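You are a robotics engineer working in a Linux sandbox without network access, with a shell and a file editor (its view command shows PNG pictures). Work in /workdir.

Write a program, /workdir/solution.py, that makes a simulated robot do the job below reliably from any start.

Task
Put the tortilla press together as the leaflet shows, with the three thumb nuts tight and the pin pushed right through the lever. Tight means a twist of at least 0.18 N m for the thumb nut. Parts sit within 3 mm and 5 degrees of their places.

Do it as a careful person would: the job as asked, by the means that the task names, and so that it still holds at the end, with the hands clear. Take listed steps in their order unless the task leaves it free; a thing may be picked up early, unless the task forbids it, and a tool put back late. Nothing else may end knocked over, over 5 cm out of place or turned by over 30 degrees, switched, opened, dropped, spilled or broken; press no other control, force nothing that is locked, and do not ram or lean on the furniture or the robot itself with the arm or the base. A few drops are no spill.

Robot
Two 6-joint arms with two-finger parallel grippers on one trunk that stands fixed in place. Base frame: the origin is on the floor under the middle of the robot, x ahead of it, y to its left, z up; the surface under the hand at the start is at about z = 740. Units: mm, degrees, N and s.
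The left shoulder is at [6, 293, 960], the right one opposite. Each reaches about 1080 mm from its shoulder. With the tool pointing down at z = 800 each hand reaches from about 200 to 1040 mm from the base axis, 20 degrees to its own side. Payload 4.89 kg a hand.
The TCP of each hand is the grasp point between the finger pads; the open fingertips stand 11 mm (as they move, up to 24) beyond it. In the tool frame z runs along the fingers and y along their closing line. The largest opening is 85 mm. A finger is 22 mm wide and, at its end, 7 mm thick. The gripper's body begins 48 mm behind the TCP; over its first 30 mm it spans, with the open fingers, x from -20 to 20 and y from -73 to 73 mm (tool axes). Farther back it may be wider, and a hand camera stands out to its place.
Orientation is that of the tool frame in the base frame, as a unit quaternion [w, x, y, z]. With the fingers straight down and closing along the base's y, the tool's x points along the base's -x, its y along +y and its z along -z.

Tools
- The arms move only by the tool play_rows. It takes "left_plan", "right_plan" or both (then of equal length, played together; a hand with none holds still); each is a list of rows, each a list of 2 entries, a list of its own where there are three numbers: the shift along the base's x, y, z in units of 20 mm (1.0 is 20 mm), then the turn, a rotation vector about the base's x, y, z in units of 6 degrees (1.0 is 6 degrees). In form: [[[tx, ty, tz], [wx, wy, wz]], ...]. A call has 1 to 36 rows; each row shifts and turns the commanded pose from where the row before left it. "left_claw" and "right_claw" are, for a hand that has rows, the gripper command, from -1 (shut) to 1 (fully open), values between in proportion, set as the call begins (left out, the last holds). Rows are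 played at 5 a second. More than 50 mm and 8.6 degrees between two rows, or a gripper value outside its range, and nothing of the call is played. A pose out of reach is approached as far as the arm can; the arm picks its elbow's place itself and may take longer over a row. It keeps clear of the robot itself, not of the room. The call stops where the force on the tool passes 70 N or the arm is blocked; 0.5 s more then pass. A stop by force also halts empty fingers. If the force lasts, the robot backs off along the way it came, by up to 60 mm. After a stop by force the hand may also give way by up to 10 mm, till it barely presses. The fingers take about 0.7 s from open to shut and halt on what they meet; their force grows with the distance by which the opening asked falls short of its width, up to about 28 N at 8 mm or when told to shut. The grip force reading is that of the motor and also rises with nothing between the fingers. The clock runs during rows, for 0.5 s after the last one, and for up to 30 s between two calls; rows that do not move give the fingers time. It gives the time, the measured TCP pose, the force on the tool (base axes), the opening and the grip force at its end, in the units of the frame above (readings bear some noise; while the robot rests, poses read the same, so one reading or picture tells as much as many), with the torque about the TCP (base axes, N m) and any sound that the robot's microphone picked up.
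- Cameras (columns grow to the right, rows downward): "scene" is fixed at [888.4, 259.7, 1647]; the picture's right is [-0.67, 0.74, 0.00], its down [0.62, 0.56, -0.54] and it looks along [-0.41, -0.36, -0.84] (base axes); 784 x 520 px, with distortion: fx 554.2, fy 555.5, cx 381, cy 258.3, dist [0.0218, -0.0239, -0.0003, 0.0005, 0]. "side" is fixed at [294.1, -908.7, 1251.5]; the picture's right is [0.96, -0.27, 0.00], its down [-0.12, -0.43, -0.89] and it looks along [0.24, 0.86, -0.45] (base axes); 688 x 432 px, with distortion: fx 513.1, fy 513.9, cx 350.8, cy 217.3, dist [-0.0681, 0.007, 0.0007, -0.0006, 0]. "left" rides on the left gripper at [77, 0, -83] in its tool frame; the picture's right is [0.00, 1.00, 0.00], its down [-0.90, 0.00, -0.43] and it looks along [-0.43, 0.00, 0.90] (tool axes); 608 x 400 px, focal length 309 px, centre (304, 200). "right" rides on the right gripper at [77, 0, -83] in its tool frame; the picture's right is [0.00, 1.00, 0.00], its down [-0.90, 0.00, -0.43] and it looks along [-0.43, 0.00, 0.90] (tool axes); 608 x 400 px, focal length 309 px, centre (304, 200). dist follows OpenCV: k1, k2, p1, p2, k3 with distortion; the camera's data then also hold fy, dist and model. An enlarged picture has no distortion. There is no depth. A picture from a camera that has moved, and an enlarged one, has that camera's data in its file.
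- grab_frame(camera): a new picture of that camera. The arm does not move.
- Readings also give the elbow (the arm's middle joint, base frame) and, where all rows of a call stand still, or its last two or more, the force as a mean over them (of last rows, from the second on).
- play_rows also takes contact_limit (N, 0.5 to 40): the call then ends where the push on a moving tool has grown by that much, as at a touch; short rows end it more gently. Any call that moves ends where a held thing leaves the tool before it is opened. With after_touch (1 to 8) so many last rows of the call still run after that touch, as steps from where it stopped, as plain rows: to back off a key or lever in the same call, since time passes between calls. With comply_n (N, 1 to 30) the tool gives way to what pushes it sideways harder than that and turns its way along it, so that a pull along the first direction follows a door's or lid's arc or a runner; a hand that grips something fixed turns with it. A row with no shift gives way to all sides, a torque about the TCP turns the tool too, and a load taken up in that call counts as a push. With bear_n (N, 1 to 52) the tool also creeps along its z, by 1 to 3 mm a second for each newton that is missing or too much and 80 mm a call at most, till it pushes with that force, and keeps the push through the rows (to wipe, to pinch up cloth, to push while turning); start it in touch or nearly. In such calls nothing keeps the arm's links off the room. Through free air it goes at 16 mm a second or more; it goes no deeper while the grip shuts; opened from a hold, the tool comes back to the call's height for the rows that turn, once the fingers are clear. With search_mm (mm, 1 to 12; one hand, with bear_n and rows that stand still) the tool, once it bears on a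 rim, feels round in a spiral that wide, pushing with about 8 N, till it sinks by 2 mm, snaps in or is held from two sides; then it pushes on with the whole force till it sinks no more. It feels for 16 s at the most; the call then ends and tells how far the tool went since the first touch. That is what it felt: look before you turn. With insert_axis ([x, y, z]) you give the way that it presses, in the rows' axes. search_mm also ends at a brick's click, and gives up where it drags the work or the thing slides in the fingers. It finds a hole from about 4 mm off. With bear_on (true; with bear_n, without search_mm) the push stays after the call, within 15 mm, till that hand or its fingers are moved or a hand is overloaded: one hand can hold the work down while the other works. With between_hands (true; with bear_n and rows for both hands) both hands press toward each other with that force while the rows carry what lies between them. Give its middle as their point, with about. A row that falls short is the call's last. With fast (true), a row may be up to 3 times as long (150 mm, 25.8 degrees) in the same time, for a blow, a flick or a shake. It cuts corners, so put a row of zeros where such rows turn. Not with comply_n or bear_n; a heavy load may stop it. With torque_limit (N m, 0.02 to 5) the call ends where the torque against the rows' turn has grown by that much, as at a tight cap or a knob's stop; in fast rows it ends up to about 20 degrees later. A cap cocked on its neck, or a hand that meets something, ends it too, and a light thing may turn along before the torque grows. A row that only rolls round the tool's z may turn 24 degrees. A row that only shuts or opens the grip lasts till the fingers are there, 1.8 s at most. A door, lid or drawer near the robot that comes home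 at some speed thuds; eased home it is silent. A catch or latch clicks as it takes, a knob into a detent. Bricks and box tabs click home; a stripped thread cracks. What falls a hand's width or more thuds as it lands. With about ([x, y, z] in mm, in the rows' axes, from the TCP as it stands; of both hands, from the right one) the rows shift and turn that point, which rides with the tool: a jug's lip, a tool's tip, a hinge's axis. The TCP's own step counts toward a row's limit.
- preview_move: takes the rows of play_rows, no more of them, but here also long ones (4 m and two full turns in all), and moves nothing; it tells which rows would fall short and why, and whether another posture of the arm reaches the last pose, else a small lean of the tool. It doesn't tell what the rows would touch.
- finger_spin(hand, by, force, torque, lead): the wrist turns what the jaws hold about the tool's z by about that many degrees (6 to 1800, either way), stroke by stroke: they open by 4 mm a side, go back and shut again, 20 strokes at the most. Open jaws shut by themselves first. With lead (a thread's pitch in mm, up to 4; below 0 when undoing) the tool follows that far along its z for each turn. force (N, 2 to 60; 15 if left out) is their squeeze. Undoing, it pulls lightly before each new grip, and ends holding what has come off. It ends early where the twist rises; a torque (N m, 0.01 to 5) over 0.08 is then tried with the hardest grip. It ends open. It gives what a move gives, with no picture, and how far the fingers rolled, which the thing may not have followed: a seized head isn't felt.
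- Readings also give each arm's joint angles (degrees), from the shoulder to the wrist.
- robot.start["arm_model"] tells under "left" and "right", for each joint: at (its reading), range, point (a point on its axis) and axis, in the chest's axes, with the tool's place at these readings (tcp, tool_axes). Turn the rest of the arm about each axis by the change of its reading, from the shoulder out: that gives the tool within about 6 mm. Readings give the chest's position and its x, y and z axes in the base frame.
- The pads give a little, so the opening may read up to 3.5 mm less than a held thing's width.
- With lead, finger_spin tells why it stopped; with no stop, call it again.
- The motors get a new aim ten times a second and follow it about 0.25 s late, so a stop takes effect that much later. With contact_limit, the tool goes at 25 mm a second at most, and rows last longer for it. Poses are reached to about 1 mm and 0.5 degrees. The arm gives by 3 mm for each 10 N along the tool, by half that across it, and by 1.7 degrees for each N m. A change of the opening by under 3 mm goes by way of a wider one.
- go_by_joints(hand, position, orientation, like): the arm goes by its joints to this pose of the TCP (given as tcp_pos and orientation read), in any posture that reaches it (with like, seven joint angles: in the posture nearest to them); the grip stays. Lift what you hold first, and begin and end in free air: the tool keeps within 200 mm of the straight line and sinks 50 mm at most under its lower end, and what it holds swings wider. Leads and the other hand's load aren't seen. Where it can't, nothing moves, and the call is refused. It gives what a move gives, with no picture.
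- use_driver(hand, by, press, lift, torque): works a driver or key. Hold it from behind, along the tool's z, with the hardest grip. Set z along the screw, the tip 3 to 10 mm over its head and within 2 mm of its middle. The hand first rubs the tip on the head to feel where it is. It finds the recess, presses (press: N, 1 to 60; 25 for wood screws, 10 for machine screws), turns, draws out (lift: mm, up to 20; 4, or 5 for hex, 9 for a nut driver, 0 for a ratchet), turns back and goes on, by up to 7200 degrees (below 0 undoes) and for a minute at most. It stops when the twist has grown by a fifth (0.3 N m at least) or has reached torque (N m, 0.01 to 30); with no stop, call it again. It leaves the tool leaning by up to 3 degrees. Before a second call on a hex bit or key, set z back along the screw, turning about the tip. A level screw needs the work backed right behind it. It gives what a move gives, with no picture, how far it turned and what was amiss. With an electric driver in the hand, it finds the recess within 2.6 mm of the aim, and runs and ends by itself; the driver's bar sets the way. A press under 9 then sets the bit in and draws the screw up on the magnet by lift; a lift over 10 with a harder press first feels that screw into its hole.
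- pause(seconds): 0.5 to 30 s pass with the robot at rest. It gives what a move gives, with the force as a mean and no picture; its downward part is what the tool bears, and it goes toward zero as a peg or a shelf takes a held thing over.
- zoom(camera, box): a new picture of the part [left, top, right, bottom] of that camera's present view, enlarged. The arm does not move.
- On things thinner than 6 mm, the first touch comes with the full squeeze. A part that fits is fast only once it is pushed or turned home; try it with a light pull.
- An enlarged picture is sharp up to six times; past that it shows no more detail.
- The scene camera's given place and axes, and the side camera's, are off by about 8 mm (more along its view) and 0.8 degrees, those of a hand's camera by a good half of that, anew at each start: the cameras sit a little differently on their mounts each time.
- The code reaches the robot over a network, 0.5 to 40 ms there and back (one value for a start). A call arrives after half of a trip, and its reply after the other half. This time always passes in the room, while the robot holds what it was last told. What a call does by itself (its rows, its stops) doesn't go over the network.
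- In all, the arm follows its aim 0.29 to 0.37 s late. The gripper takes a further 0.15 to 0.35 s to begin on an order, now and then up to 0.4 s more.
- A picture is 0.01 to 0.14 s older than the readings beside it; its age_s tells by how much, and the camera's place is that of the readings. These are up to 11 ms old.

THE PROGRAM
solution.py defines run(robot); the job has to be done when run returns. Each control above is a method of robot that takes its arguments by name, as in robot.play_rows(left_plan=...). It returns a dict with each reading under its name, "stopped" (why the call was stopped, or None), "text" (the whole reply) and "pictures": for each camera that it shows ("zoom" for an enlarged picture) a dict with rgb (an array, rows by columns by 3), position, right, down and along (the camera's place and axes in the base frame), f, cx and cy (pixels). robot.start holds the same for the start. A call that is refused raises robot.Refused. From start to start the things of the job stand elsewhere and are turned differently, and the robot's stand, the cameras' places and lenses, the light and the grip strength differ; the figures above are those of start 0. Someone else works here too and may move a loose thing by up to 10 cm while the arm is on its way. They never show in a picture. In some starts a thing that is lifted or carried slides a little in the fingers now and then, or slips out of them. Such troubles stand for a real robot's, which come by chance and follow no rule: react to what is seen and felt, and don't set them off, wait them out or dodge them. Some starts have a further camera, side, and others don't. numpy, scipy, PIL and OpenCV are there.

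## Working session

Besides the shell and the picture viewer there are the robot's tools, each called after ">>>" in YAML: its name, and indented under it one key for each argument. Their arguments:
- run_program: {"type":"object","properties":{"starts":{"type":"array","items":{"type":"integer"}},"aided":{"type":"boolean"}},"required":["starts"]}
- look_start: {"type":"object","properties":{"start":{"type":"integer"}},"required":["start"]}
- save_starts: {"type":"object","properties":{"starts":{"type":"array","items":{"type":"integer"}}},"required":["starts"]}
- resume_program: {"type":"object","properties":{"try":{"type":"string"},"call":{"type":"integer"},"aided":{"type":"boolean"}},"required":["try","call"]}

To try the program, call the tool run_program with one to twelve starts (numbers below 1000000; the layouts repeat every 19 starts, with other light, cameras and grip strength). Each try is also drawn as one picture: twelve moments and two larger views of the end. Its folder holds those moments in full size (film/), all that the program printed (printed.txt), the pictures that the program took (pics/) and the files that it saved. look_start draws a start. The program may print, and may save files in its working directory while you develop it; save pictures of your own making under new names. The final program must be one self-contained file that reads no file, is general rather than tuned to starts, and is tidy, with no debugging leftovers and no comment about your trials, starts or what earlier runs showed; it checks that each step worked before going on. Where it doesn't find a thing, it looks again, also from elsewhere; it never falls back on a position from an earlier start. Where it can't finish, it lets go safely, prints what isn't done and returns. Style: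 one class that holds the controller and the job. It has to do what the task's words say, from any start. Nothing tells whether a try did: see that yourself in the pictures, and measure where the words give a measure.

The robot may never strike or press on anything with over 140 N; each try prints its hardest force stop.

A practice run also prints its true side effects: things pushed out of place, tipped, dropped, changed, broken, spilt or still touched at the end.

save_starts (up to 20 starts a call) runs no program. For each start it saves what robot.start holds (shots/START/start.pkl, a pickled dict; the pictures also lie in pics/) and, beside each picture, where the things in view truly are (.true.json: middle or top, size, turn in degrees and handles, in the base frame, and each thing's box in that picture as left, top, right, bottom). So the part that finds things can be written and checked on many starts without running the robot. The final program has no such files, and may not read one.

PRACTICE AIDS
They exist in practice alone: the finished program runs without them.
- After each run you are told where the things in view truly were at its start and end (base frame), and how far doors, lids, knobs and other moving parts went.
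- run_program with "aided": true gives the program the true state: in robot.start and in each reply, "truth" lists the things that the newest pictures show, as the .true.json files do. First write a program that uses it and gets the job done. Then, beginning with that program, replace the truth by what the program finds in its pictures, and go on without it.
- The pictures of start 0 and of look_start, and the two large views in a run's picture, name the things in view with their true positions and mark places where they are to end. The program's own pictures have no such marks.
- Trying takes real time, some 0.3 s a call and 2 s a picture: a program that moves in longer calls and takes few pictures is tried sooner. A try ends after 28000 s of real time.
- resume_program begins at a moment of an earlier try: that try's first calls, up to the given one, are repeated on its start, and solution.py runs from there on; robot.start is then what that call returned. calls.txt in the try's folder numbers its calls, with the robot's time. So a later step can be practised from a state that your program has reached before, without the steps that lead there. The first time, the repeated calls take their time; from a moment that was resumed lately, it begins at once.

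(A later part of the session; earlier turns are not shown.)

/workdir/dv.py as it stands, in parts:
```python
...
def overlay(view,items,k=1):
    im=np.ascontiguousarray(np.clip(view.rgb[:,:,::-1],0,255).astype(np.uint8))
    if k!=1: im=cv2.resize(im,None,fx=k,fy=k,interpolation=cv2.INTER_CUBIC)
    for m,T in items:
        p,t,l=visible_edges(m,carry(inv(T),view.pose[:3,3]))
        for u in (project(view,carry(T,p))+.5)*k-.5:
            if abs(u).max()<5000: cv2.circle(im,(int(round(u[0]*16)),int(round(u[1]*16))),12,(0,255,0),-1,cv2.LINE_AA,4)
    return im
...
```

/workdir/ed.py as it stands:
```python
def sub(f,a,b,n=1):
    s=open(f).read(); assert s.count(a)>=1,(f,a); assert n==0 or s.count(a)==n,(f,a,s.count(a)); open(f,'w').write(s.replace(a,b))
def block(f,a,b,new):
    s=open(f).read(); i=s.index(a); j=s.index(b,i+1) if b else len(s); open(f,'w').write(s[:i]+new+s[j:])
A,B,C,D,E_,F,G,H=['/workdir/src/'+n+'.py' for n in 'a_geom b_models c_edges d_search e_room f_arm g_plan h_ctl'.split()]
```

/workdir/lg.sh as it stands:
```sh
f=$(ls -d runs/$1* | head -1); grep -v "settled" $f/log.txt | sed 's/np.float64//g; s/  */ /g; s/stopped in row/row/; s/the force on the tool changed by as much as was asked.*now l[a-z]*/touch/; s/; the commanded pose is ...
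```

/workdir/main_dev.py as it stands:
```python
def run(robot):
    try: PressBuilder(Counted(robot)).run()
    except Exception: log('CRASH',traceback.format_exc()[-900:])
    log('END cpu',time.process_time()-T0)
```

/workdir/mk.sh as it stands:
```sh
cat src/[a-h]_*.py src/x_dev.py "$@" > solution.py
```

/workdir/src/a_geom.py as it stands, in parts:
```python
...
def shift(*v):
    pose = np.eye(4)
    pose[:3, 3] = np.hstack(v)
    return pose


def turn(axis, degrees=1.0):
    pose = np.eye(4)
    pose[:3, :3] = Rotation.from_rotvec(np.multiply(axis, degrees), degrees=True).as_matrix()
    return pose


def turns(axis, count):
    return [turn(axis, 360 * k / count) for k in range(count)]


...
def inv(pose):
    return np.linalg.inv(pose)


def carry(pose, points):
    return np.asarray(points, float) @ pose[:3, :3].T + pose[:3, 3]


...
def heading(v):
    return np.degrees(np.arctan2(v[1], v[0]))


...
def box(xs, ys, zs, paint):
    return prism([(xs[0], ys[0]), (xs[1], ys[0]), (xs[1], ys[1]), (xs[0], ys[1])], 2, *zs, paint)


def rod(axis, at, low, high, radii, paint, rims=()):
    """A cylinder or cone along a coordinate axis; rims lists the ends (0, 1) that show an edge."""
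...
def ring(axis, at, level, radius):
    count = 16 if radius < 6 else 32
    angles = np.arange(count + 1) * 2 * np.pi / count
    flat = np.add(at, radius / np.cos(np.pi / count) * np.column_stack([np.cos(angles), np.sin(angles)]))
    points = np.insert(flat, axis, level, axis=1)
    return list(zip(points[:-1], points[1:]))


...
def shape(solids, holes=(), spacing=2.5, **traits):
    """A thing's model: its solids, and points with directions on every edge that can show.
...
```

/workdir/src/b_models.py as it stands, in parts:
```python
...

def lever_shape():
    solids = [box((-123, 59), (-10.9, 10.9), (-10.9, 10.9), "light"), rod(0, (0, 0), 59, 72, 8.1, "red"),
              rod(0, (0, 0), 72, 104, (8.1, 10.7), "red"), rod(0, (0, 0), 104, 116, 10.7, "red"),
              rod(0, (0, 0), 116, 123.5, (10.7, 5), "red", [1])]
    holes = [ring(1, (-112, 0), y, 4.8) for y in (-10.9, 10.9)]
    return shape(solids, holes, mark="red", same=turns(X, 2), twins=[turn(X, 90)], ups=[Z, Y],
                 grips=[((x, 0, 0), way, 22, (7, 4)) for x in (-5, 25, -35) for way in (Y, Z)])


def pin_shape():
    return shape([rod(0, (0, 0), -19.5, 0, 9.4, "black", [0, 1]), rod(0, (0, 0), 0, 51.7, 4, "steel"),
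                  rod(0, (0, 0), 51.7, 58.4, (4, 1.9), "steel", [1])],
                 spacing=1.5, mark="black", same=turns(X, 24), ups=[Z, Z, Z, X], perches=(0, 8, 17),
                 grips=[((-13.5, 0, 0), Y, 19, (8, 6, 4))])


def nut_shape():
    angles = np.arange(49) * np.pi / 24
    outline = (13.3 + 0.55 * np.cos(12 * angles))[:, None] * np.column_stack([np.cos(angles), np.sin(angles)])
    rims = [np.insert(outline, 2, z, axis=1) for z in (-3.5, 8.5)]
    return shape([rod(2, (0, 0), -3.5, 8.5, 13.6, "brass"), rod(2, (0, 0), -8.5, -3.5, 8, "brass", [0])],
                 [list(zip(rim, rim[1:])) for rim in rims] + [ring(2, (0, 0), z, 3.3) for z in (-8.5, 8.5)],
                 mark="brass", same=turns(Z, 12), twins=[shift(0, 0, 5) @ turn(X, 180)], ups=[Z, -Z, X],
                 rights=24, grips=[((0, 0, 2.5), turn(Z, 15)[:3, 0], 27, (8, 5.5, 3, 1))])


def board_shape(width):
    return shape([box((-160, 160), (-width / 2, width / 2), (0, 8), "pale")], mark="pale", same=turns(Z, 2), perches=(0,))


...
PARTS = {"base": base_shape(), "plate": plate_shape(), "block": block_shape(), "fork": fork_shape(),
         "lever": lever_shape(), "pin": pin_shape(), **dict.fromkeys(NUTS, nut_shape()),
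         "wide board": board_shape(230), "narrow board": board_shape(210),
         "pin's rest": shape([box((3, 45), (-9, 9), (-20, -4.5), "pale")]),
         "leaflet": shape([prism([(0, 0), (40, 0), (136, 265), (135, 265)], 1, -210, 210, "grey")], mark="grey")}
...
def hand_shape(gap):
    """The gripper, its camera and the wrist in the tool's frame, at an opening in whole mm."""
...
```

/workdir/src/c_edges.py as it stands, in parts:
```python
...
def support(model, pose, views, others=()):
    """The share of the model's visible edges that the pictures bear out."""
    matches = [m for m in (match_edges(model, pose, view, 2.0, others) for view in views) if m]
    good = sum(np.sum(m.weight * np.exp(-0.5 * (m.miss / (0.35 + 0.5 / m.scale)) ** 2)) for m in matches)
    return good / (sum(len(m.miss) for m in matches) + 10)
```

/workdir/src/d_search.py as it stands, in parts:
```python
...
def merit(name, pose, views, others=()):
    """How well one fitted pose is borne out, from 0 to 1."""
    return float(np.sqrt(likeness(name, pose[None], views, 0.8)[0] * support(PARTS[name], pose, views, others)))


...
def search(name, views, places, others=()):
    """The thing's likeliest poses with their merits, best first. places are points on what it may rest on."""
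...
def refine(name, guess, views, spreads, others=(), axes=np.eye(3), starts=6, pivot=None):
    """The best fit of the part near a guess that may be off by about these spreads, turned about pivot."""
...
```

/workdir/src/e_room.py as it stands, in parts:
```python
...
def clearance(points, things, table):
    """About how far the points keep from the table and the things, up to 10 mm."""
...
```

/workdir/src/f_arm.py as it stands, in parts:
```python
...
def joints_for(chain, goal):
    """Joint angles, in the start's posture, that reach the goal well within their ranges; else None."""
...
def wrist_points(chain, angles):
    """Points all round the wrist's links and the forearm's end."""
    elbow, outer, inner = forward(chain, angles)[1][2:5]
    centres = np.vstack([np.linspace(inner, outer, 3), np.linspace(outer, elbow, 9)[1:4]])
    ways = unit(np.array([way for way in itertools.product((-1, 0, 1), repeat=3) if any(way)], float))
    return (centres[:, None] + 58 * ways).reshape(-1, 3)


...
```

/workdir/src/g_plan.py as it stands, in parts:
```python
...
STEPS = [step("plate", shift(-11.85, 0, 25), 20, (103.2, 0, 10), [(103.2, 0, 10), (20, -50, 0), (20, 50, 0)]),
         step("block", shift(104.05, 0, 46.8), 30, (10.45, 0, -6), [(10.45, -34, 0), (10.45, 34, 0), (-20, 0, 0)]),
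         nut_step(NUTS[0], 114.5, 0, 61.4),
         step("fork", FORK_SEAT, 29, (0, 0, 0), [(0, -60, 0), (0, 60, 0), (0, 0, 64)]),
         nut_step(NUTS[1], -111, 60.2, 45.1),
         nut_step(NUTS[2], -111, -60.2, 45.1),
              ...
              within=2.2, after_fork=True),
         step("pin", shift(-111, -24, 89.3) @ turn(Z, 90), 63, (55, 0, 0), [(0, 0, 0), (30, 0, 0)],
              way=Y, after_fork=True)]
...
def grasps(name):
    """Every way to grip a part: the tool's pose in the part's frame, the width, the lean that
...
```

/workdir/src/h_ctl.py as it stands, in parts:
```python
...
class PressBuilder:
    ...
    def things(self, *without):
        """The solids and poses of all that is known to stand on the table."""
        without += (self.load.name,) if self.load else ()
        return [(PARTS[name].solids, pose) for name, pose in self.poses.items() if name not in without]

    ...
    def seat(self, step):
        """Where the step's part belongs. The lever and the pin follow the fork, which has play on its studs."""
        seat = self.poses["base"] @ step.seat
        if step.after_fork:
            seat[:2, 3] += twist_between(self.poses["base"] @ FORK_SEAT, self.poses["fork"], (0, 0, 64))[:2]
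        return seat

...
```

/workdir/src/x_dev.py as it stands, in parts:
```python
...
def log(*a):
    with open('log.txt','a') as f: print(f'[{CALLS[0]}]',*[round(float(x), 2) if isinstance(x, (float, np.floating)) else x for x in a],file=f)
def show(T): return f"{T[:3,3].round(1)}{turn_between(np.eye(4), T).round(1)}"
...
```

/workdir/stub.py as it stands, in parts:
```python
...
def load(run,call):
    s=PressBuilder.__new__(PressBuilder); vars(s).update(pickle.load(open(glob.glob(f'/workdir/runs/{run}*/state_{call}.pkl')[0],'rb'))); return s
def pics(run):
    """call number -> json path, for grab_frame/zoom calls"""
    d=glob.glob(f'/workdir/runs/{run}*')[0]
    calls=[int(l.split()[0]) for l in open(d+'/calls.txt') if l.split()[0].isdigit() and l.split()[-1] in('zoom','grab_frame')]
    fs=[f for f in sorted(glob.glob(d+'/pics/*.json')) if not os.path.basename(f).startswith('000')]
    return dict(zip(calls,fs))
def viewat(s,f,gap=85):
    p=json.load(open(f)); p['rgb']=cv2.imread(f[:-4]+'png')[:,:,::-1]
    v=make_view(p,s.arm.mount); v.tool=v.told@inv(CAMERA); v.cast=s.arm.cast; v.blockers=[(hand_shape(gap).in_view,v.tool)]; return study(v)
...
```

```bash
cd /workdir && for r in 57 39 41 42 62 63 45 51; do echo == $r; X="press |base \[|seek|before" W=200 sh lg.sh 025_start$r | grep -E "pushed pin|remedy|misses pin|misses lever|TROUBLE" | grep -v "across [0-9][0-9][0-9]" | cut -c1-170; done
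```

```text
== 57
[97] TROUBLE the block slipped out of the fingers
[132] remedy {'comply_n': 2} lacking 1.6 [0.0, 0.9, 2.8] []
[327] remedy {'comply_n': 2} lacking 7.54 [-0.7, -1.1, 4.9] []
[329] remedy {'search_mm': 3} lacking -0.65 [0.5, 0.5, 1.2] ['the right tool went since the first touch: [2.0, 1.0, -8.0]', 'row 8 (right hand): it sank and bears again, 
[457] remedy {'comply_n': 2} lacking 8.78 [-0.2, -0.2, 2.8] []
[459] remedy {'search_mm': 3} lacking 0.79 [0.0, 0.6, 0.4] ['the right tool went since the first touch: [1.0, 0.8, -7.9]', 'row 8 (right hand): it sank and bears again, o
[589] remedy {'comply_n': 2} lacking 1.99 [-0.5, -0.1, 4.8] []
[591] remedy {'search_mm': 3} lacking 1.31 [2.1, 0.0, 5.8] ['the right tool went since the first touch: [-1.9, -1.5, -0.5]']
[602] misses lever along [-0.28 -0.28 -0.28] across 1.2 [[-1.0, -0.4, 0.3], [-1.0, -0.4, 0.3], [-1.0, -0.7, 0.3]]
[628] pushed pin lacking 25.16 [1.5, 2.3, -4.5] [-0.14, -0.02, -0.04]
[629] remedy {'comply_n': 2} lacking 19.41 [1.0, 0.2, -0.9] []
[630] pushed pin lacking -3.44 [0.2, -2.3, -3.3] [-0.09, 0.03, -0.01]
[640] misses pin along [0.36 0.27] across 4.21 [[-1.2, 0.4, -1.6], [-2.4, 0.3, -3.4]]
[648] pushed pin lacking -0.46 [-0.4, -1.0, -0.2] [-0.01, -0.03, 0.02]
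[659] misses pin along [0.13 0.1 ] across 3.33 [[-0.6, 0.1, -2.7], [-2.0, 0.1, -2.7]]
[665] pushed pin lacking -0.76 [2.2, -1.5, 0.4] [-0.03, 0.0, -0.15]
[675] misses pin along [ 0.07 -0.04] across 4.2 [[-0.3, 0.1, -2.1], [-2.6, -0.0, -3.3]]
[681] pushed pin lacking 0.51 [0.0, -1.6, 0.8] [-0.01, 0.01, 0.04]
[692] misses pin along [-0.35 -0.46] across 3.74 [[0.3, -0.3, -2.0], [-1.9, -0.5, -3.2]]
[699] pushed pin lacking 1.04 [0.7, -0.7, 0.8] [0.03, 0.02, -0.31]
[710] misses pin along [0.25 0.24] across 1.47 [[0.7, 0.3, -1.3], [-0.2, 0.2, -1.3]]
[718] misses lever along [-0.39 -0.39 -0.39] across 0.77 [[-0.3, 0.4, 0.4], [-0.1, 0.4, 0.4], [-0.2, -0.7, 0.4]]
[726] misses pin along [0.05 0.03] across 1.89 [[1.0, 0.0, -1.6], [-0.2, 0.0, -1.6]]
== 39
[257] TROUBLE the fork slipped out of the fingers
[576] misses lever along [-0.4 -0.4 -0.39] across 1.44 [[-1.3, 0.5, 0.4], [-1.3, 0.5, 0.4], [-1.3, 0.1, 0.4]]
[598] pushed pin lacking 22.55 [0.1, 0.7, -2.8] [-0.14, 0.0, -0.02]
[599] remedy {'comply_n': 2} lacking 17.89 [0.2, -0.9, -3.2] []
[600] pushed pin lacking -2.91 [-0.3, -3.1, -4.9] [-0.08, 0.04, -0.01]
[610] misses pin along [-0.78 -0.8 ] across 1.59 [[-0.1, -0.8, -1.6], [-0.8, -0.8, -0.7]]
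[618] misses lever along [-0.46 -0.46 -0.47] across 1.76 [[-1.3, 1.2, 0.5], [-1.1, 1.2, 0.5], [-1.2, 0.4, 0.5]]
[626] misses pin along [-1.07 -1.07] across 1.46 [[0.2, -1.1, -1.4], [-0.4, -1.1, -1.4]]
== 41
[519] TROUBLE the third nut can't be found
[741] misses lever along [0. 0. 0.01] across 1.51 [[-1.2, 0.9, -0.0], [-1.2, 0.9, -0.0], [-1.2, 0.7, -0.0]]
[763] pushed pin lacking -2.2 [-0.4, -0.8, -0.8] [-0.01, 0.0, 0.04]
[773] misses pin along [0.74 0.65] across 2.68 [[-0.5, 0.7, -0.2], [-2.7, 0.7, -0.2]]
[780] pushed pin lacking -0.84 [0.1, -0.8, -0.7] [-0.01, 0.01, -0.01]
[791] misses pin along [0.9 0.8] across 3.31 [[-0.8, 0.9, 0.6], [-3.3, 0.8, 0.6]]
[799] pushed pin lacking -0.75 [0.5, -0.7, 0.6] [-0.02, 0.0, -0.02]
[810] misses pin along [0.99 0.9 ] across 2.51 [[-0.2, 1.0, 0.4], [-2.5, 0.9, 0.4]]
[817] pushed pin lacking -0.83 [0.7, -0.8, 0.7] [0.02, 0.0, 0.0]
[828] misses pin along [0.33 0.25] across 2.32 [[-0.2, 0.3, -0.2], [-2.3, 0.2, -0.2]]
[836] misses lever along [-0.3 -0.3 -0.29] across 1.19 [[-0.6, 1.0, 0.3], [-0.6, 1.0, 0.3], [-0.6, 0.8, 0.3]]
[844] misses pin along [0.51 0.43] across 2.43 [[-0.2, 0.5, 0.4], [-2.4, 0.4, 0.4]]
== 42
[106] remedy {'comply_n': 2} lacking 26.63 [-2.1, 0.5, 6.0] []
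[108] remedy {'search_mm': 3} lacking 2.26 [-1.7, 2.3, 0.3] ['the left tool went since the first touch: [-2.0, 0.9, -24.7]', 'row 8 (left hand): it sank and bears again, 
[110] remedy {'comply_n': 2} lacking 2.23 [0.0, 0.4, 4.5] []
[112] TROUBLE the block doesn't go home
[159] remedy {'comply_n': 2} lacking 1.43 [-1.3, 0.7, 4.9] []
[359] remedy {'comply_n': 2} lacking 8.49 [1.5, -0.1, 4.1] []
[361] remedy {'search_mm': 3} lacking 0.49 [0.4, -0.1, -0.2] ['the right tool went since the first touch: [1.0, 1.9, -8.0]', 'row 8 (right hand): it sank and bears again,
[624] misses lever along [-0.25 -0.25 -0.24] across 0.71 [[0.4, -0.1, 0.3], [0.3, -0.1, 0.3], [0.4, 0.6, 0.2]]
[649] pushed pin lacking -3.1 [-0.6, -3.2, -1.4] [-0.06, -0.02, 0.03]
[659] misses pin along [0.92 0.86] across 2.33 [[-0.4, 0.9, -0.3], [-2.3, 0.9, -0.3]]
[667] misses lever along [-0.38 -0.39 -0.38] across 0.6 [[0.0, -0.0, 0.4], [-0.1, -0.0, 0.4], [-0.1, 0.6, 0.4]]
[675] misses pin along [1.09 1.02] across 2.14 [[-0.1, 1.1, -0.1], [-2.1, 1.0, -0.1]]
== 62
[94] TROUBLE the block slipped out of the fingers
[150] TROUBLE the first nut is no longer where it was
[170] TROUBLE the first nut can't be gripped where it lies
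[651] TROUBLE the lever slipped out of the fingers
[652] TROUBLE the arm was stopped on its way
[701] remedy {'comply_n': 2} lacking 3.14 [-0.8, 0.1, 4.5] []
[703] remedy {'search_mm': 3} lacking 2.92 [-1.9, 1.4, 3.7] ['the right tool went since the first touch: [2.8, 1.3, -0.4]']
[705] remedy {'comply_n': 2} lacking 3.19 [0.3, -0.3, 4.4] []
[707] TROUBLE the lever doesn't go home
[749] misses lever along [0.23 0.23 0.26] across 0.42 [[0.3, 0.2, -0.2], [0.2, 0.2, -0.2], [0.3, 0.3, -0.3]]
[773] pushed pin lacking -2.95 [0.0, -3.2, -2.5] [-0.07, 0.03, 0.0]
[783] misses pin along [-0.26 -0.29] across 3.86 [[-0.2, -0.3, -2.7], [-1.3, -0.3, -3.6]]
[789] pushed pin lacking 0.5 [0.9, -1.1, 0.7] [0.01, 0.04, -0.07]
[799] misses pin along [0.62 0.54] across 3.52 [[-0.3, 0.6, -1.5], [-2.0, 0.5, -2.9]]
[805] pushed pin lacking 0.12 [-0.2, -1.1, -0.1] [0.01, -0.02, 0.0]
[816] misses pin along [-0.1 -0.17] across 3.48 [[0.1, -0.1, -2.1], [-1.5, -0.2, -3.1]]
[822] pushed pin lacking 0.13 [0.8, -1.1, -0.2] [-0.03, 0.0, -0.11]
[832] misses pin along [-0.05 -0.1 ] across 3.31 [[0.4, -0.0, -2.2], [-1.2, -0.1, -3.1]]
[838] pushed pin lacking 0.26 [1.2, -0.1, 0.5] [-0.05, -0.01, -0.04]
[848] misses pin along [0.37 0.3 ] across 3.18 [[0.1, 0.4, -1.8], [-1.7, 0.3, -2.7]]
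[856] pushed pin lacking -0.24 [-0.1, -1.3, -0.4] [0.02, -0.01, 0.03]
[867] misses pin along [0.19 0.1 ] across 3.77 [[0.1, 0.2, -1.8], [-1.5, 0.1, -3.4]]
[873] pushed pin lacking 0.1 [0.1, -0.2, -0.1] [-0.03, 0.02, -0.05]
[884] misses pin along [0.13 0.08] across 3.59 [[-0.1, 0.1, -2.1], [-1.4, 0.1, -3.3]]
[889] pushed pin lacking -0.03 [0.3, -1.2, -0.2] [0.03, 0.01, -0.1]
[900] misses pin along [-0.17 -0.22] across 3.55 [[-0.2, -0.2, -2.2], [-1.6, -0.2, -3.2]]
[905] pushed pin lacking 0.38 [-0.4, -0.5, -0.7] [-0.03, 0.02, -0.06]
[915] misses pin along [-0.12 -0.18] across 3.85 [[-0.1, -0.1, -2.5], [-1.8, -0.2, -3.4]]
[920] pushed pin lacking 0.84 [0.3, -0.2, 0.2] [-0.04, 0.0, -0.03]
== 63
[141] remedy {'comply_n': 2} lacking 8.35 [-1.1, -1.2, 5.1] []
[143] remedy {'search_mm': 3} lacking 0.65 [0.6, 0.4, 0.8] ['the right tool went since the first touch: [1.6, -0.7, -7.8]', 'row 8 (right hand): it sank and bears again, 
[480] TROUBLE the fork slipped out of the fingers
[540] remedy {'comply_n': 2} lacking 0.86 [-2.3, -0.5, 4.2] []
[852] remedy {'comply_n': 2} lacking 13.75 [-1.2, -0.3, 4.0] []
[854] remedy {'search_mm': 3} lacking -2.74 [1.0, 0.3, 2.0] ['the right tool went since the first touch: [1.0, -1.2, -10.4]', 'row 8 (right hand): it sank and bears again
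[865] misses lever along [-0.21 -0.21 -0.23] across 1.04 [[-0.8, 0.7, 0.2], [-0.7, 0.7, 0.2], [-0.8, 0.2, 0.2]]
[873] misses pin along [242.02 182.21] across 71.68 
[889] pushed pin lacking -2.88 [0.1, 2.4, -3.4] [0.08, 0.0, -0.02]
[899] misses pin along [0.02 0.02] across 2.47 [[-1.0, 0.0, -2.3], [-0.8, 0.0, -2.2]]
[907] misses lever along [-0.23 -0.23 -0.25] across 1.28 [[-1.0, 0.8, 0.2], [-0.9, 0.8, 0.2], [-1.0, 0.4, 0.2]]
[915] misses pin along [-0.08 -0.08] across 2.27 [[-0.9, -0.1, -2.1], [-0.7, -0.1, -2.1]]
== 45
[104] remedy {'comply_n': 2} lacking 27.41 [-0.9, -0.5, 5.2] []
[106] remedy {'search_mm': 3} lacking 1.5 [0.3, 0.0, 0.8] ['the left tool went since the first touch: [-1.0, 0.8, -25.9]', 'row 8 (left hand): it sank and bears again, or
[303] remedy {'comply_n': 2} lacking 9.15 [-0.5, -1.6, 5.2] []
[305] remedy {'search_mm': 3} lacking 0.75 [-0.5, -0.1, 0.9] ['the right tool went since the first touch: [1.8, 1.0, -8.0]', 'row 8 (right hand): it sank and bears again,
[417] TROUBLE the third nut is no longer where it was
[571] remedy {'comply_n': 2} lacking 13.47 [0.0, -0.7, 4.8] []
[573] remedy {'search_mm': 3} lacking -4.44 [0.2, 0.3, 0.9] ['the right tool went since the first touch: [-1.0, -0.5, -10.5]', 'row 8 (right hand): it sank and bears agai
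[584] misses lever along [-0.22 -0.22 -0.21] across 1.05 [[0.5, 0.8, 0.2], [0.6, 0.8, 0.2], [0.6, 0.0, 0.2]]
[609] pushed pin lacking 15.44 [-1.2, 0.3, -0.9] [-0.01, 0.01, 0.04]
[610] remedy {'comply_n': 2} lacking 10.57 [0.2, -1.0, -0.5] []
[611] pushed pin lacking -2.35 [-1.9, 0.3, 0.3] [-0.01, 0.02, 0.05]
[621] misses pin along [-0.48 -0.53] across 2.93 [[0.3, -0.5, -2.6], [-1.4, -0.5, -2.6]]
[629] misses lever along [-0.36 -0.36 -0.36] across 1.46 [[0.5, 1.3, 0.4], [0.6, 1.3, 0.4], [0.6, 0.4, 0.4]]
[637] misses pin along [-0.55 -0.59] across 2.92 [[0.7, -0.5, -2.8], [-0.8, -0.6, -2.8]]
== 51
[147] remedy {'comply_n': 2} lacking 3.21 [0.0, -3.2, 4.1] []
[149] remedy {'search_mm': 3} lacking 3.21 [1.6, 0.2, -0.1] ['the right tool went since the first touch: [0.0, 0.0, 0.0]', 'row 8 (right hand): it sank and bears again, o
[151] remedy {'comply_n': 2} lacking 3.21 [-0.4, -0.3, 4.5] []
[153] TROUBLE the first nut doesn't go home
[197] remedy {'comply_n': 2} lacking 0.14 [-0.1, -0.4, 4.0] []
[360] remedy {'comply_n': 2} lacking 7.43 [0.1, -1.0, 4.5] []
[362] remedy {'search_mm': 3} lacking -0.67 [0.4, 0.5, 0.0] ['the right tool went since the first touch: [2.1, 2.1, -8.0]', 'row 8 (right hand): it sank and bears again, 
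[488] remedy {'comply_n': 2} lacking 8.23 [-0.5, -0.6, 3.8] []
[490] remedy {'search_mm': 3} lacking 0.35 [-0.5, 0.0, 0.2] ['the right tool went since the first touch: [0.6, 1.3, -7.9]', 'row 8 (right hand): it sank and bears again, 
[615] remedy {'comply_n': 2} lacking 2.22 [0.4, 0.8, 3.6] []
[626] misses lever along [-0.62 -0.62 -0.62] across 1.53 [[1.1, -1.0, 0.6], [1.0, -1.0, 0.6], [1.1, -0.3, 0.6]]
[649] pushed pin lacking 12.51 [0.1, 0.6, -4.6] [-0.08, 0.0, 0.01]
[650] remedy {'comply_n': 2} lacking 4.55 [0.3, 0.8, -0.5] []
[651] pushed pin lacking -2.01 [-0.4, -0.1, -0.4] [-0.05, 0.02, 0.02]
[661] misses pin along [-0.81 -0.86] across 2.31 [[-0.6, -0.8, 0.1], [-2.3, -0.9, 0.1]]
[669] misses lever along [-0.4 -0.4 -0.39] across 0.48 [[0.2, 0.3, 0.4], [0.4, 0.3, 0.4], [0.3, -0.3, 0.4]]
[677] misses pin along [-0.59 -0.64] across 2.66 [[-0.8, -0.6, 0.9], [-2.5, -0.6, 0.9]]
[677] TROUBLE the pin seems to have left its place
[685] misses lever along [-0.28 -0.28 -0.26] across 0.49 [[0.1, 0.5, 0.3], [0.2, 0.5, 0.3], [0.1, -0.2, 0.3]]
[693] misses pin along [-2.01 -2.01] across 0.27 [[0.3, -2.0, -0.0], [-0.2, -2.0, -0.0]]
```

```bash
cd /workdir && cat ds.py | cut -c1-220; grep -n "def nut\|def pin\|def lever" -A7 t1[6-9].py | cut -c1-240 | head -60
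```

```text
exec(open('stub.py').read())
import re
def parse(txt):
    a,b=re.findall(r'\[([-\d\. ]+)\]',txt)[:2]; return shift(np.array(a.split(),float))@turn(np.array(b.split(),float))
def dataset(key,pat='025'):
    out=[]
    for d in sorted(glob.glob(f'/workdir/runs/{pat}*')):
        run=os.path.basename(d); P=pics(run); s=load(run,min(int(f.split('_')[-1][:-4]) for f in glob.glob(d+'/state_*')))
        L=open(d+'/log.txt').read().split('\n'); last=None
        for l in L:
            m=re.match(r'\[(\d+)\]\s+(find|before) (.*?) [\[\d]',l)
            if not m or key not in m[3]: continue
            k=int(m[1])
            if m[2]=='find': last=(k,parse(l[m.end()-1:]))
            elif last and k-last[0]<6 and last[1][2,3]<775:
                ks=[c for c in P if c<=last[0]][-2:]+[k]; best=None
                for arm in s.arms:
                    s.arm=arm; vs=[viewat(s,P[c],g) for c,g in zip(ks,(85,85,PARTS[m[3]].grips[0][2]+12))]
                    v=support(PARTS[m[3]],last[1],vs[:2])
                    if best is None or v>best[0]: best=(v,vs)
                for v in best[1]: del v.paints,v.edges
                out.append((last[1],best[1]))
    return out
def optimise(make,p,data,steps=(0.4,0.2,0.1)):
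    w=stiffness([3]*6); poses=[T for T,_ in data]
    def score(p):
        M=make(**p); Ts=[fit(M,T,vs,(1.5,1),w) for T,(_,vs) in zip(poses,data)]
        return np.mean([support(M,T,vs) for T,(_,vs) in zip(Ts,data)]),Ts
    best,poses=score(p); print(best,flush=True)
    for st in steps:
        for k in p:
            for d in (st,-st):
                while True:
                    q={**p,k:round(p[k]+d,2)}; v,Ts=score(q)
                    if v>best+1e-4: best,p,poses=v,q,Ts
                    else: break
        print(round(best,3),p,flush=True)
    M=make(**p)
    for T,(_,vs) in zip(poses,data): print(show(T),'2v',twist_between(T,fit(M,T,vs[:2],(1.5,1,1),w),M.middle).round(1),'1v',twist_between(T,fit(M,T,vs[2:],(1.5,1,1),w),M.middle).round(1))
    return p
```

```bash
cd /workdir && cat > t20.py <<'E'
import glob,re,collections,numpy as np
d=collections.defaultdict(list)
for f in glob.glob('runs/02[345]*/log.txt'):
    for l in open(f):
        m=re.search(r'find (?:\w+ )?(nut|plate|block|fork|lever|pin) .*\] \[(.*)\] merit ([\d.]+)',l)
        if m:
            s=max(float(x) for x in re.findall(r'(\d\.\d+)',m[2].replace('np.float64','')))
            d[m[1]].append((s,float(m[3])))
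for k,v in d.items():
    v=sorted(v); print(k,len(v),v[:22], np.median(v,axis=0))
E
python3 t20.py; X="press |base \[|seek|before" W=170 sh lg.sh 025_start49 | tail -24; ls runs/025_start49/state*
```

```text
plate 33 [(0.62, 0.67), (0.64, 0.66), (0.65, 0.67), (0.65, 0.69), (0.65, 0.69), (0.66, 0.67), (0.66, 0.69), (0.66, 0.7), (0.67, 0.69), (0.67, 0.69), (0.67, 0.7), (0.68, 0.7), (0.68, 0.71), (0.68, 0.71), (0.69, 0.71), (0.69, 0.72), (0.7, 0.71), (0.71, 0.72), (0.71, 0.73), (0.74, 0.77), (0.75, 0.77), (0.75, 0.78)] [0.7  0.72]
block 37 [(0.76, 0.79), (0.81, 0.82), (0.82, 0.83), (0.84, 0.86), (0.85, 0.84), (0.85, 0.84), (0.87, 0.85), (0.87, 0.86), (0.88, 0.86), (0.88, 0.87), (0.88, 0.88), (0.88, 0.88), (0.89, 0.87), (0.89, 0.87), (0.89, 0.88), (0.89, 0.88), (0.9, 0.88), (0.9, 0.9), (0.9, 0.91), (0.91, 0.88), (0.91, 0.88), (0.91, 0.9)] [0.9  0.88]
nut 146 [(0.5, 0.32), (0.72, 0.76), (0.73, 0.75), (0.73, 0.77), (0.73, 0.78), (0.74, 0.78), (0.74, 0.78), (0.75, 0.8), (0.76, 0.76), (0.76, 0.78), (0.76, 0.78), (0.76, 0.8), (0.77, 0.77), (0.77, 0.78), (0.77, 0.79), (0.77, 0.79), (0.77, 0.79), (0.77, 0.8), (0.77, 0.82), (0.78, 0.69), (0.78, 0.8), (0.78, 0.8)] [0.81 0.82]
fork 54 [(0.78, 0.8), (0.8, 0.79), (0.81, 0.79), (0.81, 0.79), (0.81, 0.8), (0.81, 0.8), (0.81, 0.81), (0.82, 0.79), (0.82, 0.8), (0.82, 0.81), (0.82, 0.81), (0.82, 0.81), (0.82, 0.81), (0.82, 0.82), (0.82, 0.84), (0.83, 0.8), (0.83, 0.8), (0.83, 0.81), (0.83, 0.81), (0.83, 0.83), (0.83, 0.84), (0.83, 0.84)] [0.84 0.83]
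lever 29 [(0.8, 0.79), (0.8, 0.79), (0.82, 0.82), (0.83, 0.76), (0.83, 0.77), (0.83, 0.77), (0.83, 0.77), (0.83, 0.79), (0.84, 0.77), (0.84, 0.82), (0.84, 0.83), (0.84, 0.83), (0.85, 0.78), (0.85, 0.84), (0.86, 0.84), (0.86, 0.85), (0.86, 0.85), (0.87, 0.8), (0.87, 0.85), (0.87, 0.85), (0.88, 0.81), (0.89, 0.81)] [0.86 0.82]
pin 42 [(0.42, 0.4), (0.54, 0.41), (0.54, 0.44), (0.54, 0.44), (0.55, 0.46), (0.56, 0.45), (0.56, 0.45), (0.57, 0.49), (0.58, 0.42), (0.58, 0.43), (0.58, 0.44), (0.58, 0.45), (0.58, 0.46), (0.59, 0.46), (0.59, 0.46), (0.59, 0.49), (0.6, 0.43), (0.6, 0.43), (0.6, 0.46), (0.6, 0.47), (0.61, 0.47), (0.61, 0.47)] [0.61 0.47]
[543] find third nut [ 492.3 -167.3 757.1][ -0.2 2.4 -41.1] [(0.82), (0.52)] merit 0.74 off 0.98
[543] misses third nut along [34.11 34.11] across 431.87 
[543] grasp third nut slant 0.0 askew 0.0 dislike 0.0 yaw 3.89
[550] grip third nut 0.76 0.8 [-0.9 -0. -0.1 -0.1 0.5 0.2] [-1. -0. 0.1 -0.6 1.8 0.5]
[550] set down third nut [ 492.3 -167.3 757.6][ 0. 0. -175.3] slant 0.29
[555] ROUND third nut 8 right
[564] find third nut [ 490.5 -167.4 757.2][1.3 1.3 6.1] [(0.8), (0.51)] merit 0.72 off 1.17
[564] misses third nut along [33.97 33.97] across 433.4 
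[564] grasp third nut slant 0.0 askew 0.0 dislike 0.0 yaw 21.06
[571] grip third nut 0.8 0.8 [-0.7 -0.1 0.1 -0. 0.5 0. ] [-0.9 -0. 0.3 -0. 0.7 0. ]
[571] set down third nut [ 490.5 -167.4 757.7][ 0. 0. -162.4] slant 0.72
[576] ROUND third nut 9 right
[585] find third nut [ 490.7 -167.1 757.1][ 0.7 2.1 47.5] [(0.83), (0.52)] merit 0.82 off 0.91
[585] misses third nut along [34.15 34.15] across 432.97 
[585] grasp third nut slant 0.0 askew 0.0 dislike 0.0 yaw 2.5
[594] grip third nut 0.8 0.81 [-1. 0. -0. -0.1 0.5 0.1] [-1.2 0. 0.2 -0.4 0.9 0. ]
[594] set down third nut [ 490.7 -167.1 757.6][ 0. 0. -86.6] slant 0.68
[599] ROUND third nut 10 right
[608] find third nut [ 490.2 -166.5 757.3][ 1.9 1.6 124.3] [(0.83), (0.51)] merit 0.77 off 2.41
[608] misses third nut along [33.93 33.93] across 432.76 
[608] grasp third nut slant 0.0 askew 0.0 dislike 0.0 yaw 19.27
[615] grip third nut 0.8 0.81 [-0.4 -0.1 0.1 -0.1 0.8 0.1] [-0.2 -0.1 -0. -0.3 1.6 0. ]
[615] set down third nut [ 490.2 -166.5 757.8][ 0. 0. -30.6] slant 0.95
[622] END cpu 228.74
runs/025_start49/state_108.pkl
runs/025_start49/state_117.pkl
runs/025_start49/state_149.pkl
runs/025_start49/state_237.pkl
runs/025_start49/state_246.pkl
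runs/025_start49/state_272.pkl
runs/025_start49/state_280.pkl
runs/025_start49/state_307.pkl
runs/025_start49/state_397.pkl
runs/025_start49/state_406.pkl
runs/025_start49/state_427.pkl
runs/025_start49/state_449.pkl
runs/025_start49/state_46.pkl
runs/025_start49/state_470.pkl
runs/025_start49/state_491.pkl
runs/025_start49/state_512.pkl
runs/025_start49/state_534.pkl
runs/025_start49/state_555.pkl
runs/025_start49/state_576.pkl
runs/025_start49/state_599.pkl
runs/025_start49/state_72.pkl
runs/025_start49/state_81.pkl
```

```bash
cd /workdir && cat > t21.py <<'E'
exec(open('stub.py').read())
s=load('025_start49',599); st=STEPS[5]
print(show(s.poses['base']),show(s.seat(st)),show(s.poses['leaflet']))
g=grasps('third nut')[0]; print(show(g.tool))
for arm in s.arms:
    s.arm=arm
    for same in PARTS['third nut'].same:
        goal=s.seat(st)@same@g.tool
        pts=carry(goal,np.vstack([hand_shape(x).outline for x in (27,33)]))
        a=joints_for(arm.chain,goal)
        print(arm.side,round(heading(-goal[:3,0])),round(clearance(pts,s.things('third nut'),arm.table),1),a, None if a is None else [round(clearance(wrist_points(arm.chain,a),[(PARTS[n].solids,T)],arm.table),1) for n,T in s.poses.items() if n=='leaflet'])
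print(s.arms[0].chain.range)
E
python3 t21.py
```

```text
[701.   60.2 740.3][  -0.    -0.  -175.9] [807.4 128.1 791.2][  -0.    -0.  -175.9] [866.3  30.8 740.9][0. 0. 1.]
[ 0.   0.  18.5][109.6 142.8   0. ]
right 109 2.5 None None
right 139 0.7 None None
right 169 -6.0 None None
right -161 -6.0 None None
right -131 0.5 None None
right -101 2.5 None None
right -71 2.5 None None
right -41 0.7 None None
right -11 -6.0 None None
right 19 -6.0 None None
right 49 0.5 None None
right 79 2.5 None None
left 109 2.5 [ 11.75  52.45  62.81 115.25  90.   120.8 ] [10]
left 139 0.7 [ 11.75  52.45  62.81 115.25  90.   150.8 ] [10]
left 169 -6.0 None None
left -161 -6.0 [  11.75   52.45   62.81  115.26   90.   -149.2 ] [10]
left -131 0.5 [  11.75   52.45   62.81  115.26   90.   -119.2 ] [10]
left -101 2.5 [ 11.75  52.45  62.81 115.26  90.   -89.19] [10]
left -71 2.5 [ 11.75  52.45  62.81 115.25  90.   -59.19] [10]
left -41 0.7 [ 11.75  52.45  62.81 115.25  90.   -29.19] [10]
left -11 -6.0 [ 11.75  52.45  62.8  115.25  90.     0.81] [10]
left 19 -6.0 [ 11.75  52.46  62.8  115.25  90.    30.8 ] [10]
left 49 0.5 [ 11.75  52.45  62.8  115.25  90.    60.8 ] [10]
left 79 2.5 [ 11.75  52.45  62.8  115.25  90.    90.8 ] [10]
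[[-170.  170.]
 [ -95.  112.]
 [   2.  164.]
 [ -66.  273.]
 [-170.  170.]
 [-175.  175.]]
```

```bash
cd /workdir && rm -rf src_old && cp -r src src_old && cat > e1.py <<'E'
from ed import *
block(B,'def lever_shape','def board_shape','''def lever_shape():
    solids = [box((-123.2, 58.8), (-11, 11), (-11, 11), "light"), rod(0, (0, 0), 58.8, 72, 7.8, "red"),
              rod(0, (0, 0), 72, 104, (7.8, 10.6), "red"), rod(0, (0, 0), 104, 116, 10.6, "red"),
              rod(0, (0, 0), 116, 123.8, (10.6, 5), "red", [1])]
    holes = [ring(1, (-112, 0), y, 4.8) for y in (-11, 11)]
    return shape(solids, holes, mark="red", same=turns(X, 2), twins=[turn(X, 90)], ups=[Z, Y],
                 grips=[((x, 0, 0), way, 22, (7, 4)) for x in (-5, 25, -35) for way in (Y, Z)])


def pin_shape():
    return shape([rod(0, (0, 0), -20.1, -18.8, (7, 9.4), "black", [0]), rod(0, (0, 0), -18.8, 0, 9.4, "black", [1]),
                  rod(0, (0, 0), 0, 52, 4, "steel"), rod(0, (0, 0), 52, 58.5, (4, 1.9), "steel", [1])],
                 spacing=1.5, mark="black", same=turns(X, 24), ups=[Z, Z, Z, X], perches=(0, 8, 17),
                 grips=[((-13.5, 0, 0), Y, 19, (8, 6, 4))])


def nut_shape():
    angles = np.arange(49) * np.pi / 24
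    spokes, knurl = np.column_stack([np.cos(angles), np.sin(angles)]), 0.55 * np.cos(12 * angles)[:, None]
    rims = [np.insert((radius + knurl) * spokes, 2, z, axis=1) for radius, z in ((13.3, -3.7), (13, 8.5))]
    return shape([rod(2, (0, 0), -3.7, 8.5, 13.9, "brass"), rod(2, (0, 0), -8.5, -3.7, 8.4, "brass", [0])],
                 [list(zip(rim, rim[1:])) for rim in rims] + [ring(2, (0, 0), z, 3.4) for z in (-8.5, 8.5)],
                 mark="brass", same=turns(Z, 12), twins=[shift(0, 0, 5) @ turn(X, 180)], ups=[Z, -Z, X],
                 rights=24, grips=[((0, 0, 2.5), turn(Z, 15)[:3, 0], 27, (8, 5.5, 3, 1))])


''')
sub(G,'shift(-111, -24, 89.3)','shift(-111, -24, 88.8)')
E
python3 e1.py && sh mk.sh main_dev.py && cat > t22.py <<'E'
exec(open('stub.py').read())
import re
st=STEPS[-1]; model=PARTS['pin']
for d in sorted(glob.glob('runs/025*')):
    run=os.path.basename(d); P=pics(run)
    L=open(d+'/log.txt').read().split('\n')
    states=sorted(int(f.split('_')[-1][:-4]) for f in glob.glob(d+'/state_*'))
    rows=[]
    for l in L:
        m=re.match(r'\[(\d+)\]\s+find pin \[([-\d\. ]+)\]',l)
        if m and float(m[2].split()[2])>815: rows.append(int(m[1]))
    for k in rows[:1]+rows[1:][-1:]:
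        s=load(run,min([c for c in states if c>=k],default=states[-1]))
        vs=[viewat(s,P[c]) for c in [c for c in P if c<=k][-2:]]
        oth=s.things('pin',"pin's rest"); seat=s.seat(st); t=time.time()
        a=refine('pin',seat,vs,[3,3,3,3,3,5],oth)
        b=refine('pin',seat@shift(-8,0,0),vs,[12,.4,.4,.1,.5,.5],oth,seat[:3,:3],10)
        print(run,k,*[(carry(inv(seat),carry(T,st.probes)).round(1).tolist(),round(float(support(model,T,vs,oth)),2),round(merit('pin',T,vs,oth),2)) for T in (a,b)])
        if run.endswith('62'): cv2.imwrite('view/a.png',np.hstack([overlay(v,[(model,b)]) for v in vs]))
E
python3 t22.py
```

```text
025_start39 610 ([[-1.0, 0.5, -0.1], [29.0, 0.9, 0.1]], 0.85, 0.57) ([[-1.1, 0.5, -0.2], [28.9, 0.8, -0.2]], 0.85, 0.58)
025_start39 626 ([[-0.5, 0.7, 1.9], [29.5, 0.8, 1.4]], 0.56, 0.45) ([[-1.8, -0.1, -0.2], [28.2, 0.3, -0.2]], 0.85, 0.56)
025_start41 773 ([[-0.6, -0.6, -0.1], [29.4, -0.2, -0.1]], 0.85, 0.56) ([[-0.6, -0.6, -0.1], [29.4, -0.2, -0.1]], 0.85, 0.55)
025_start41 844 ([[-0.8, -0.8, 0.0], [29.2, -0.1, -0.2]], 0.87, 0.55) ([[-0.9, -0.8, 0.1], [29.1, -0.0, -0.0]], 0.87, 0.56)
025_start42 659 ([[-0.4, -0.6, -0.0], [29.6, -0.6, -0.3]], 0.86, 0.54) ([[-0.4, -0.6, -0.0], [29.6, -0.5, -0.2]], 0.86, 0.54)
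025_start42 675 ([[-0.4, -1.2, -0.6], [29.6, -1.2, -0.7]], 0.86, 0.54) ([[0.0, -0.9, 0.3], [30.0, -0.8, 0.4]], 0.67, 0.47)
025_start45 621 ([[-0.8, -0.5, -0.3], [29.2, -0.4, -0.2]], 0.86, 0.57) ([[-0.8, -0.5, -0.3], [29.2, -0.5, -0.3]], 0.86, 0.56)
025_start45 637 ([[-0.7, -1.1, -0.7], [29.3, -0.8, -0.8]], 0.76, 0.51) ([[-0.0, -0.5, 0.6], [30.0, 0.0, 0.1]], 0.54, 0.44)
025_start51 661 ([[-0.4, 1.0, 2.6], [29.6, 1.1, 2.5]], 0.6, 0.47) ([[-2.1, -0.1, -0.1], [27.9, -0.0, -0.3]], 0.87, 0.57)
025_start51 693 ([[-1.4, -0.4, 0.5], [28.6, 0.3, 1.4]], 0.82, 0.59) ([[-1.5, -0.6, 0.1], [28.5, -0.3, 0.1]], 0.84, 0.6)
025_start53 611 ([[5.1, 2.8, -2.3], [34.8, 6.5, -3.8]], 0.22, 0.16) ([[27.2, 0.0, 0.0], [57.2, 0.1, -0.0]], 0.25, 0.16)
025_start53 623 ([[-4.9, 3.6, -10.4], [24.3, 10.2, -8.8]], 0.31, 0.19) ([[-15.1, 1.3, 0.2], [14.9, 0.6, 0.3]], 0.21, 0.12)
025_start57 640 ([[-0.3, 0.5, -0.2], [29.7, 0.3, -0.3]], 0.8, 0.52) ([[-0.3, 0.5, -0.2], [29.7, 0.4, -0.3]], 0.8, 0.52)
025_start57 726 ([[-0.4, -1.0, -0.3], [29.6, -0.0, -0.4]], 0.81, 0.52) ([[-0.4, -1.0, -0.2], [29.6, -0.0, -0.4]], 0.81, 0.53)
025_start62 783 ([[-0.5, 0.2, -0.6], [29.5, 0.3, -0.7]], 0.83, 0.56) ([[-0.5, 0.3, -0.6], [29.5, 0.3, -0.6]], 0.84, 0.57)
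025_start62 915 ([[-0.4, -0.0, -0.7], [29.6, 0.5, -0.8]], 0.86, 0.55) ([[-0.4, -0.0, -0.6], [29.6, 0.5, -0.8]], 0.87, 0.56)
025_start63 899 ([[-0.3, 0.6, -0.9], [29.7, 0.6, -1.1]], 0.72, 0.51) ([[-0.3, 0.5, -0.8], [29.7, 0.5, -1.0]], 0.71, 0.51)
025_start63 915 ([[-0.3, 0.4, -0.7], [29.7, 0.5, -0.9]], 0.73, 0.52) ([[-0.3, 0.4, -0.6], [29.7, 0.4, -0.8]], 0.73, 0.52)
```

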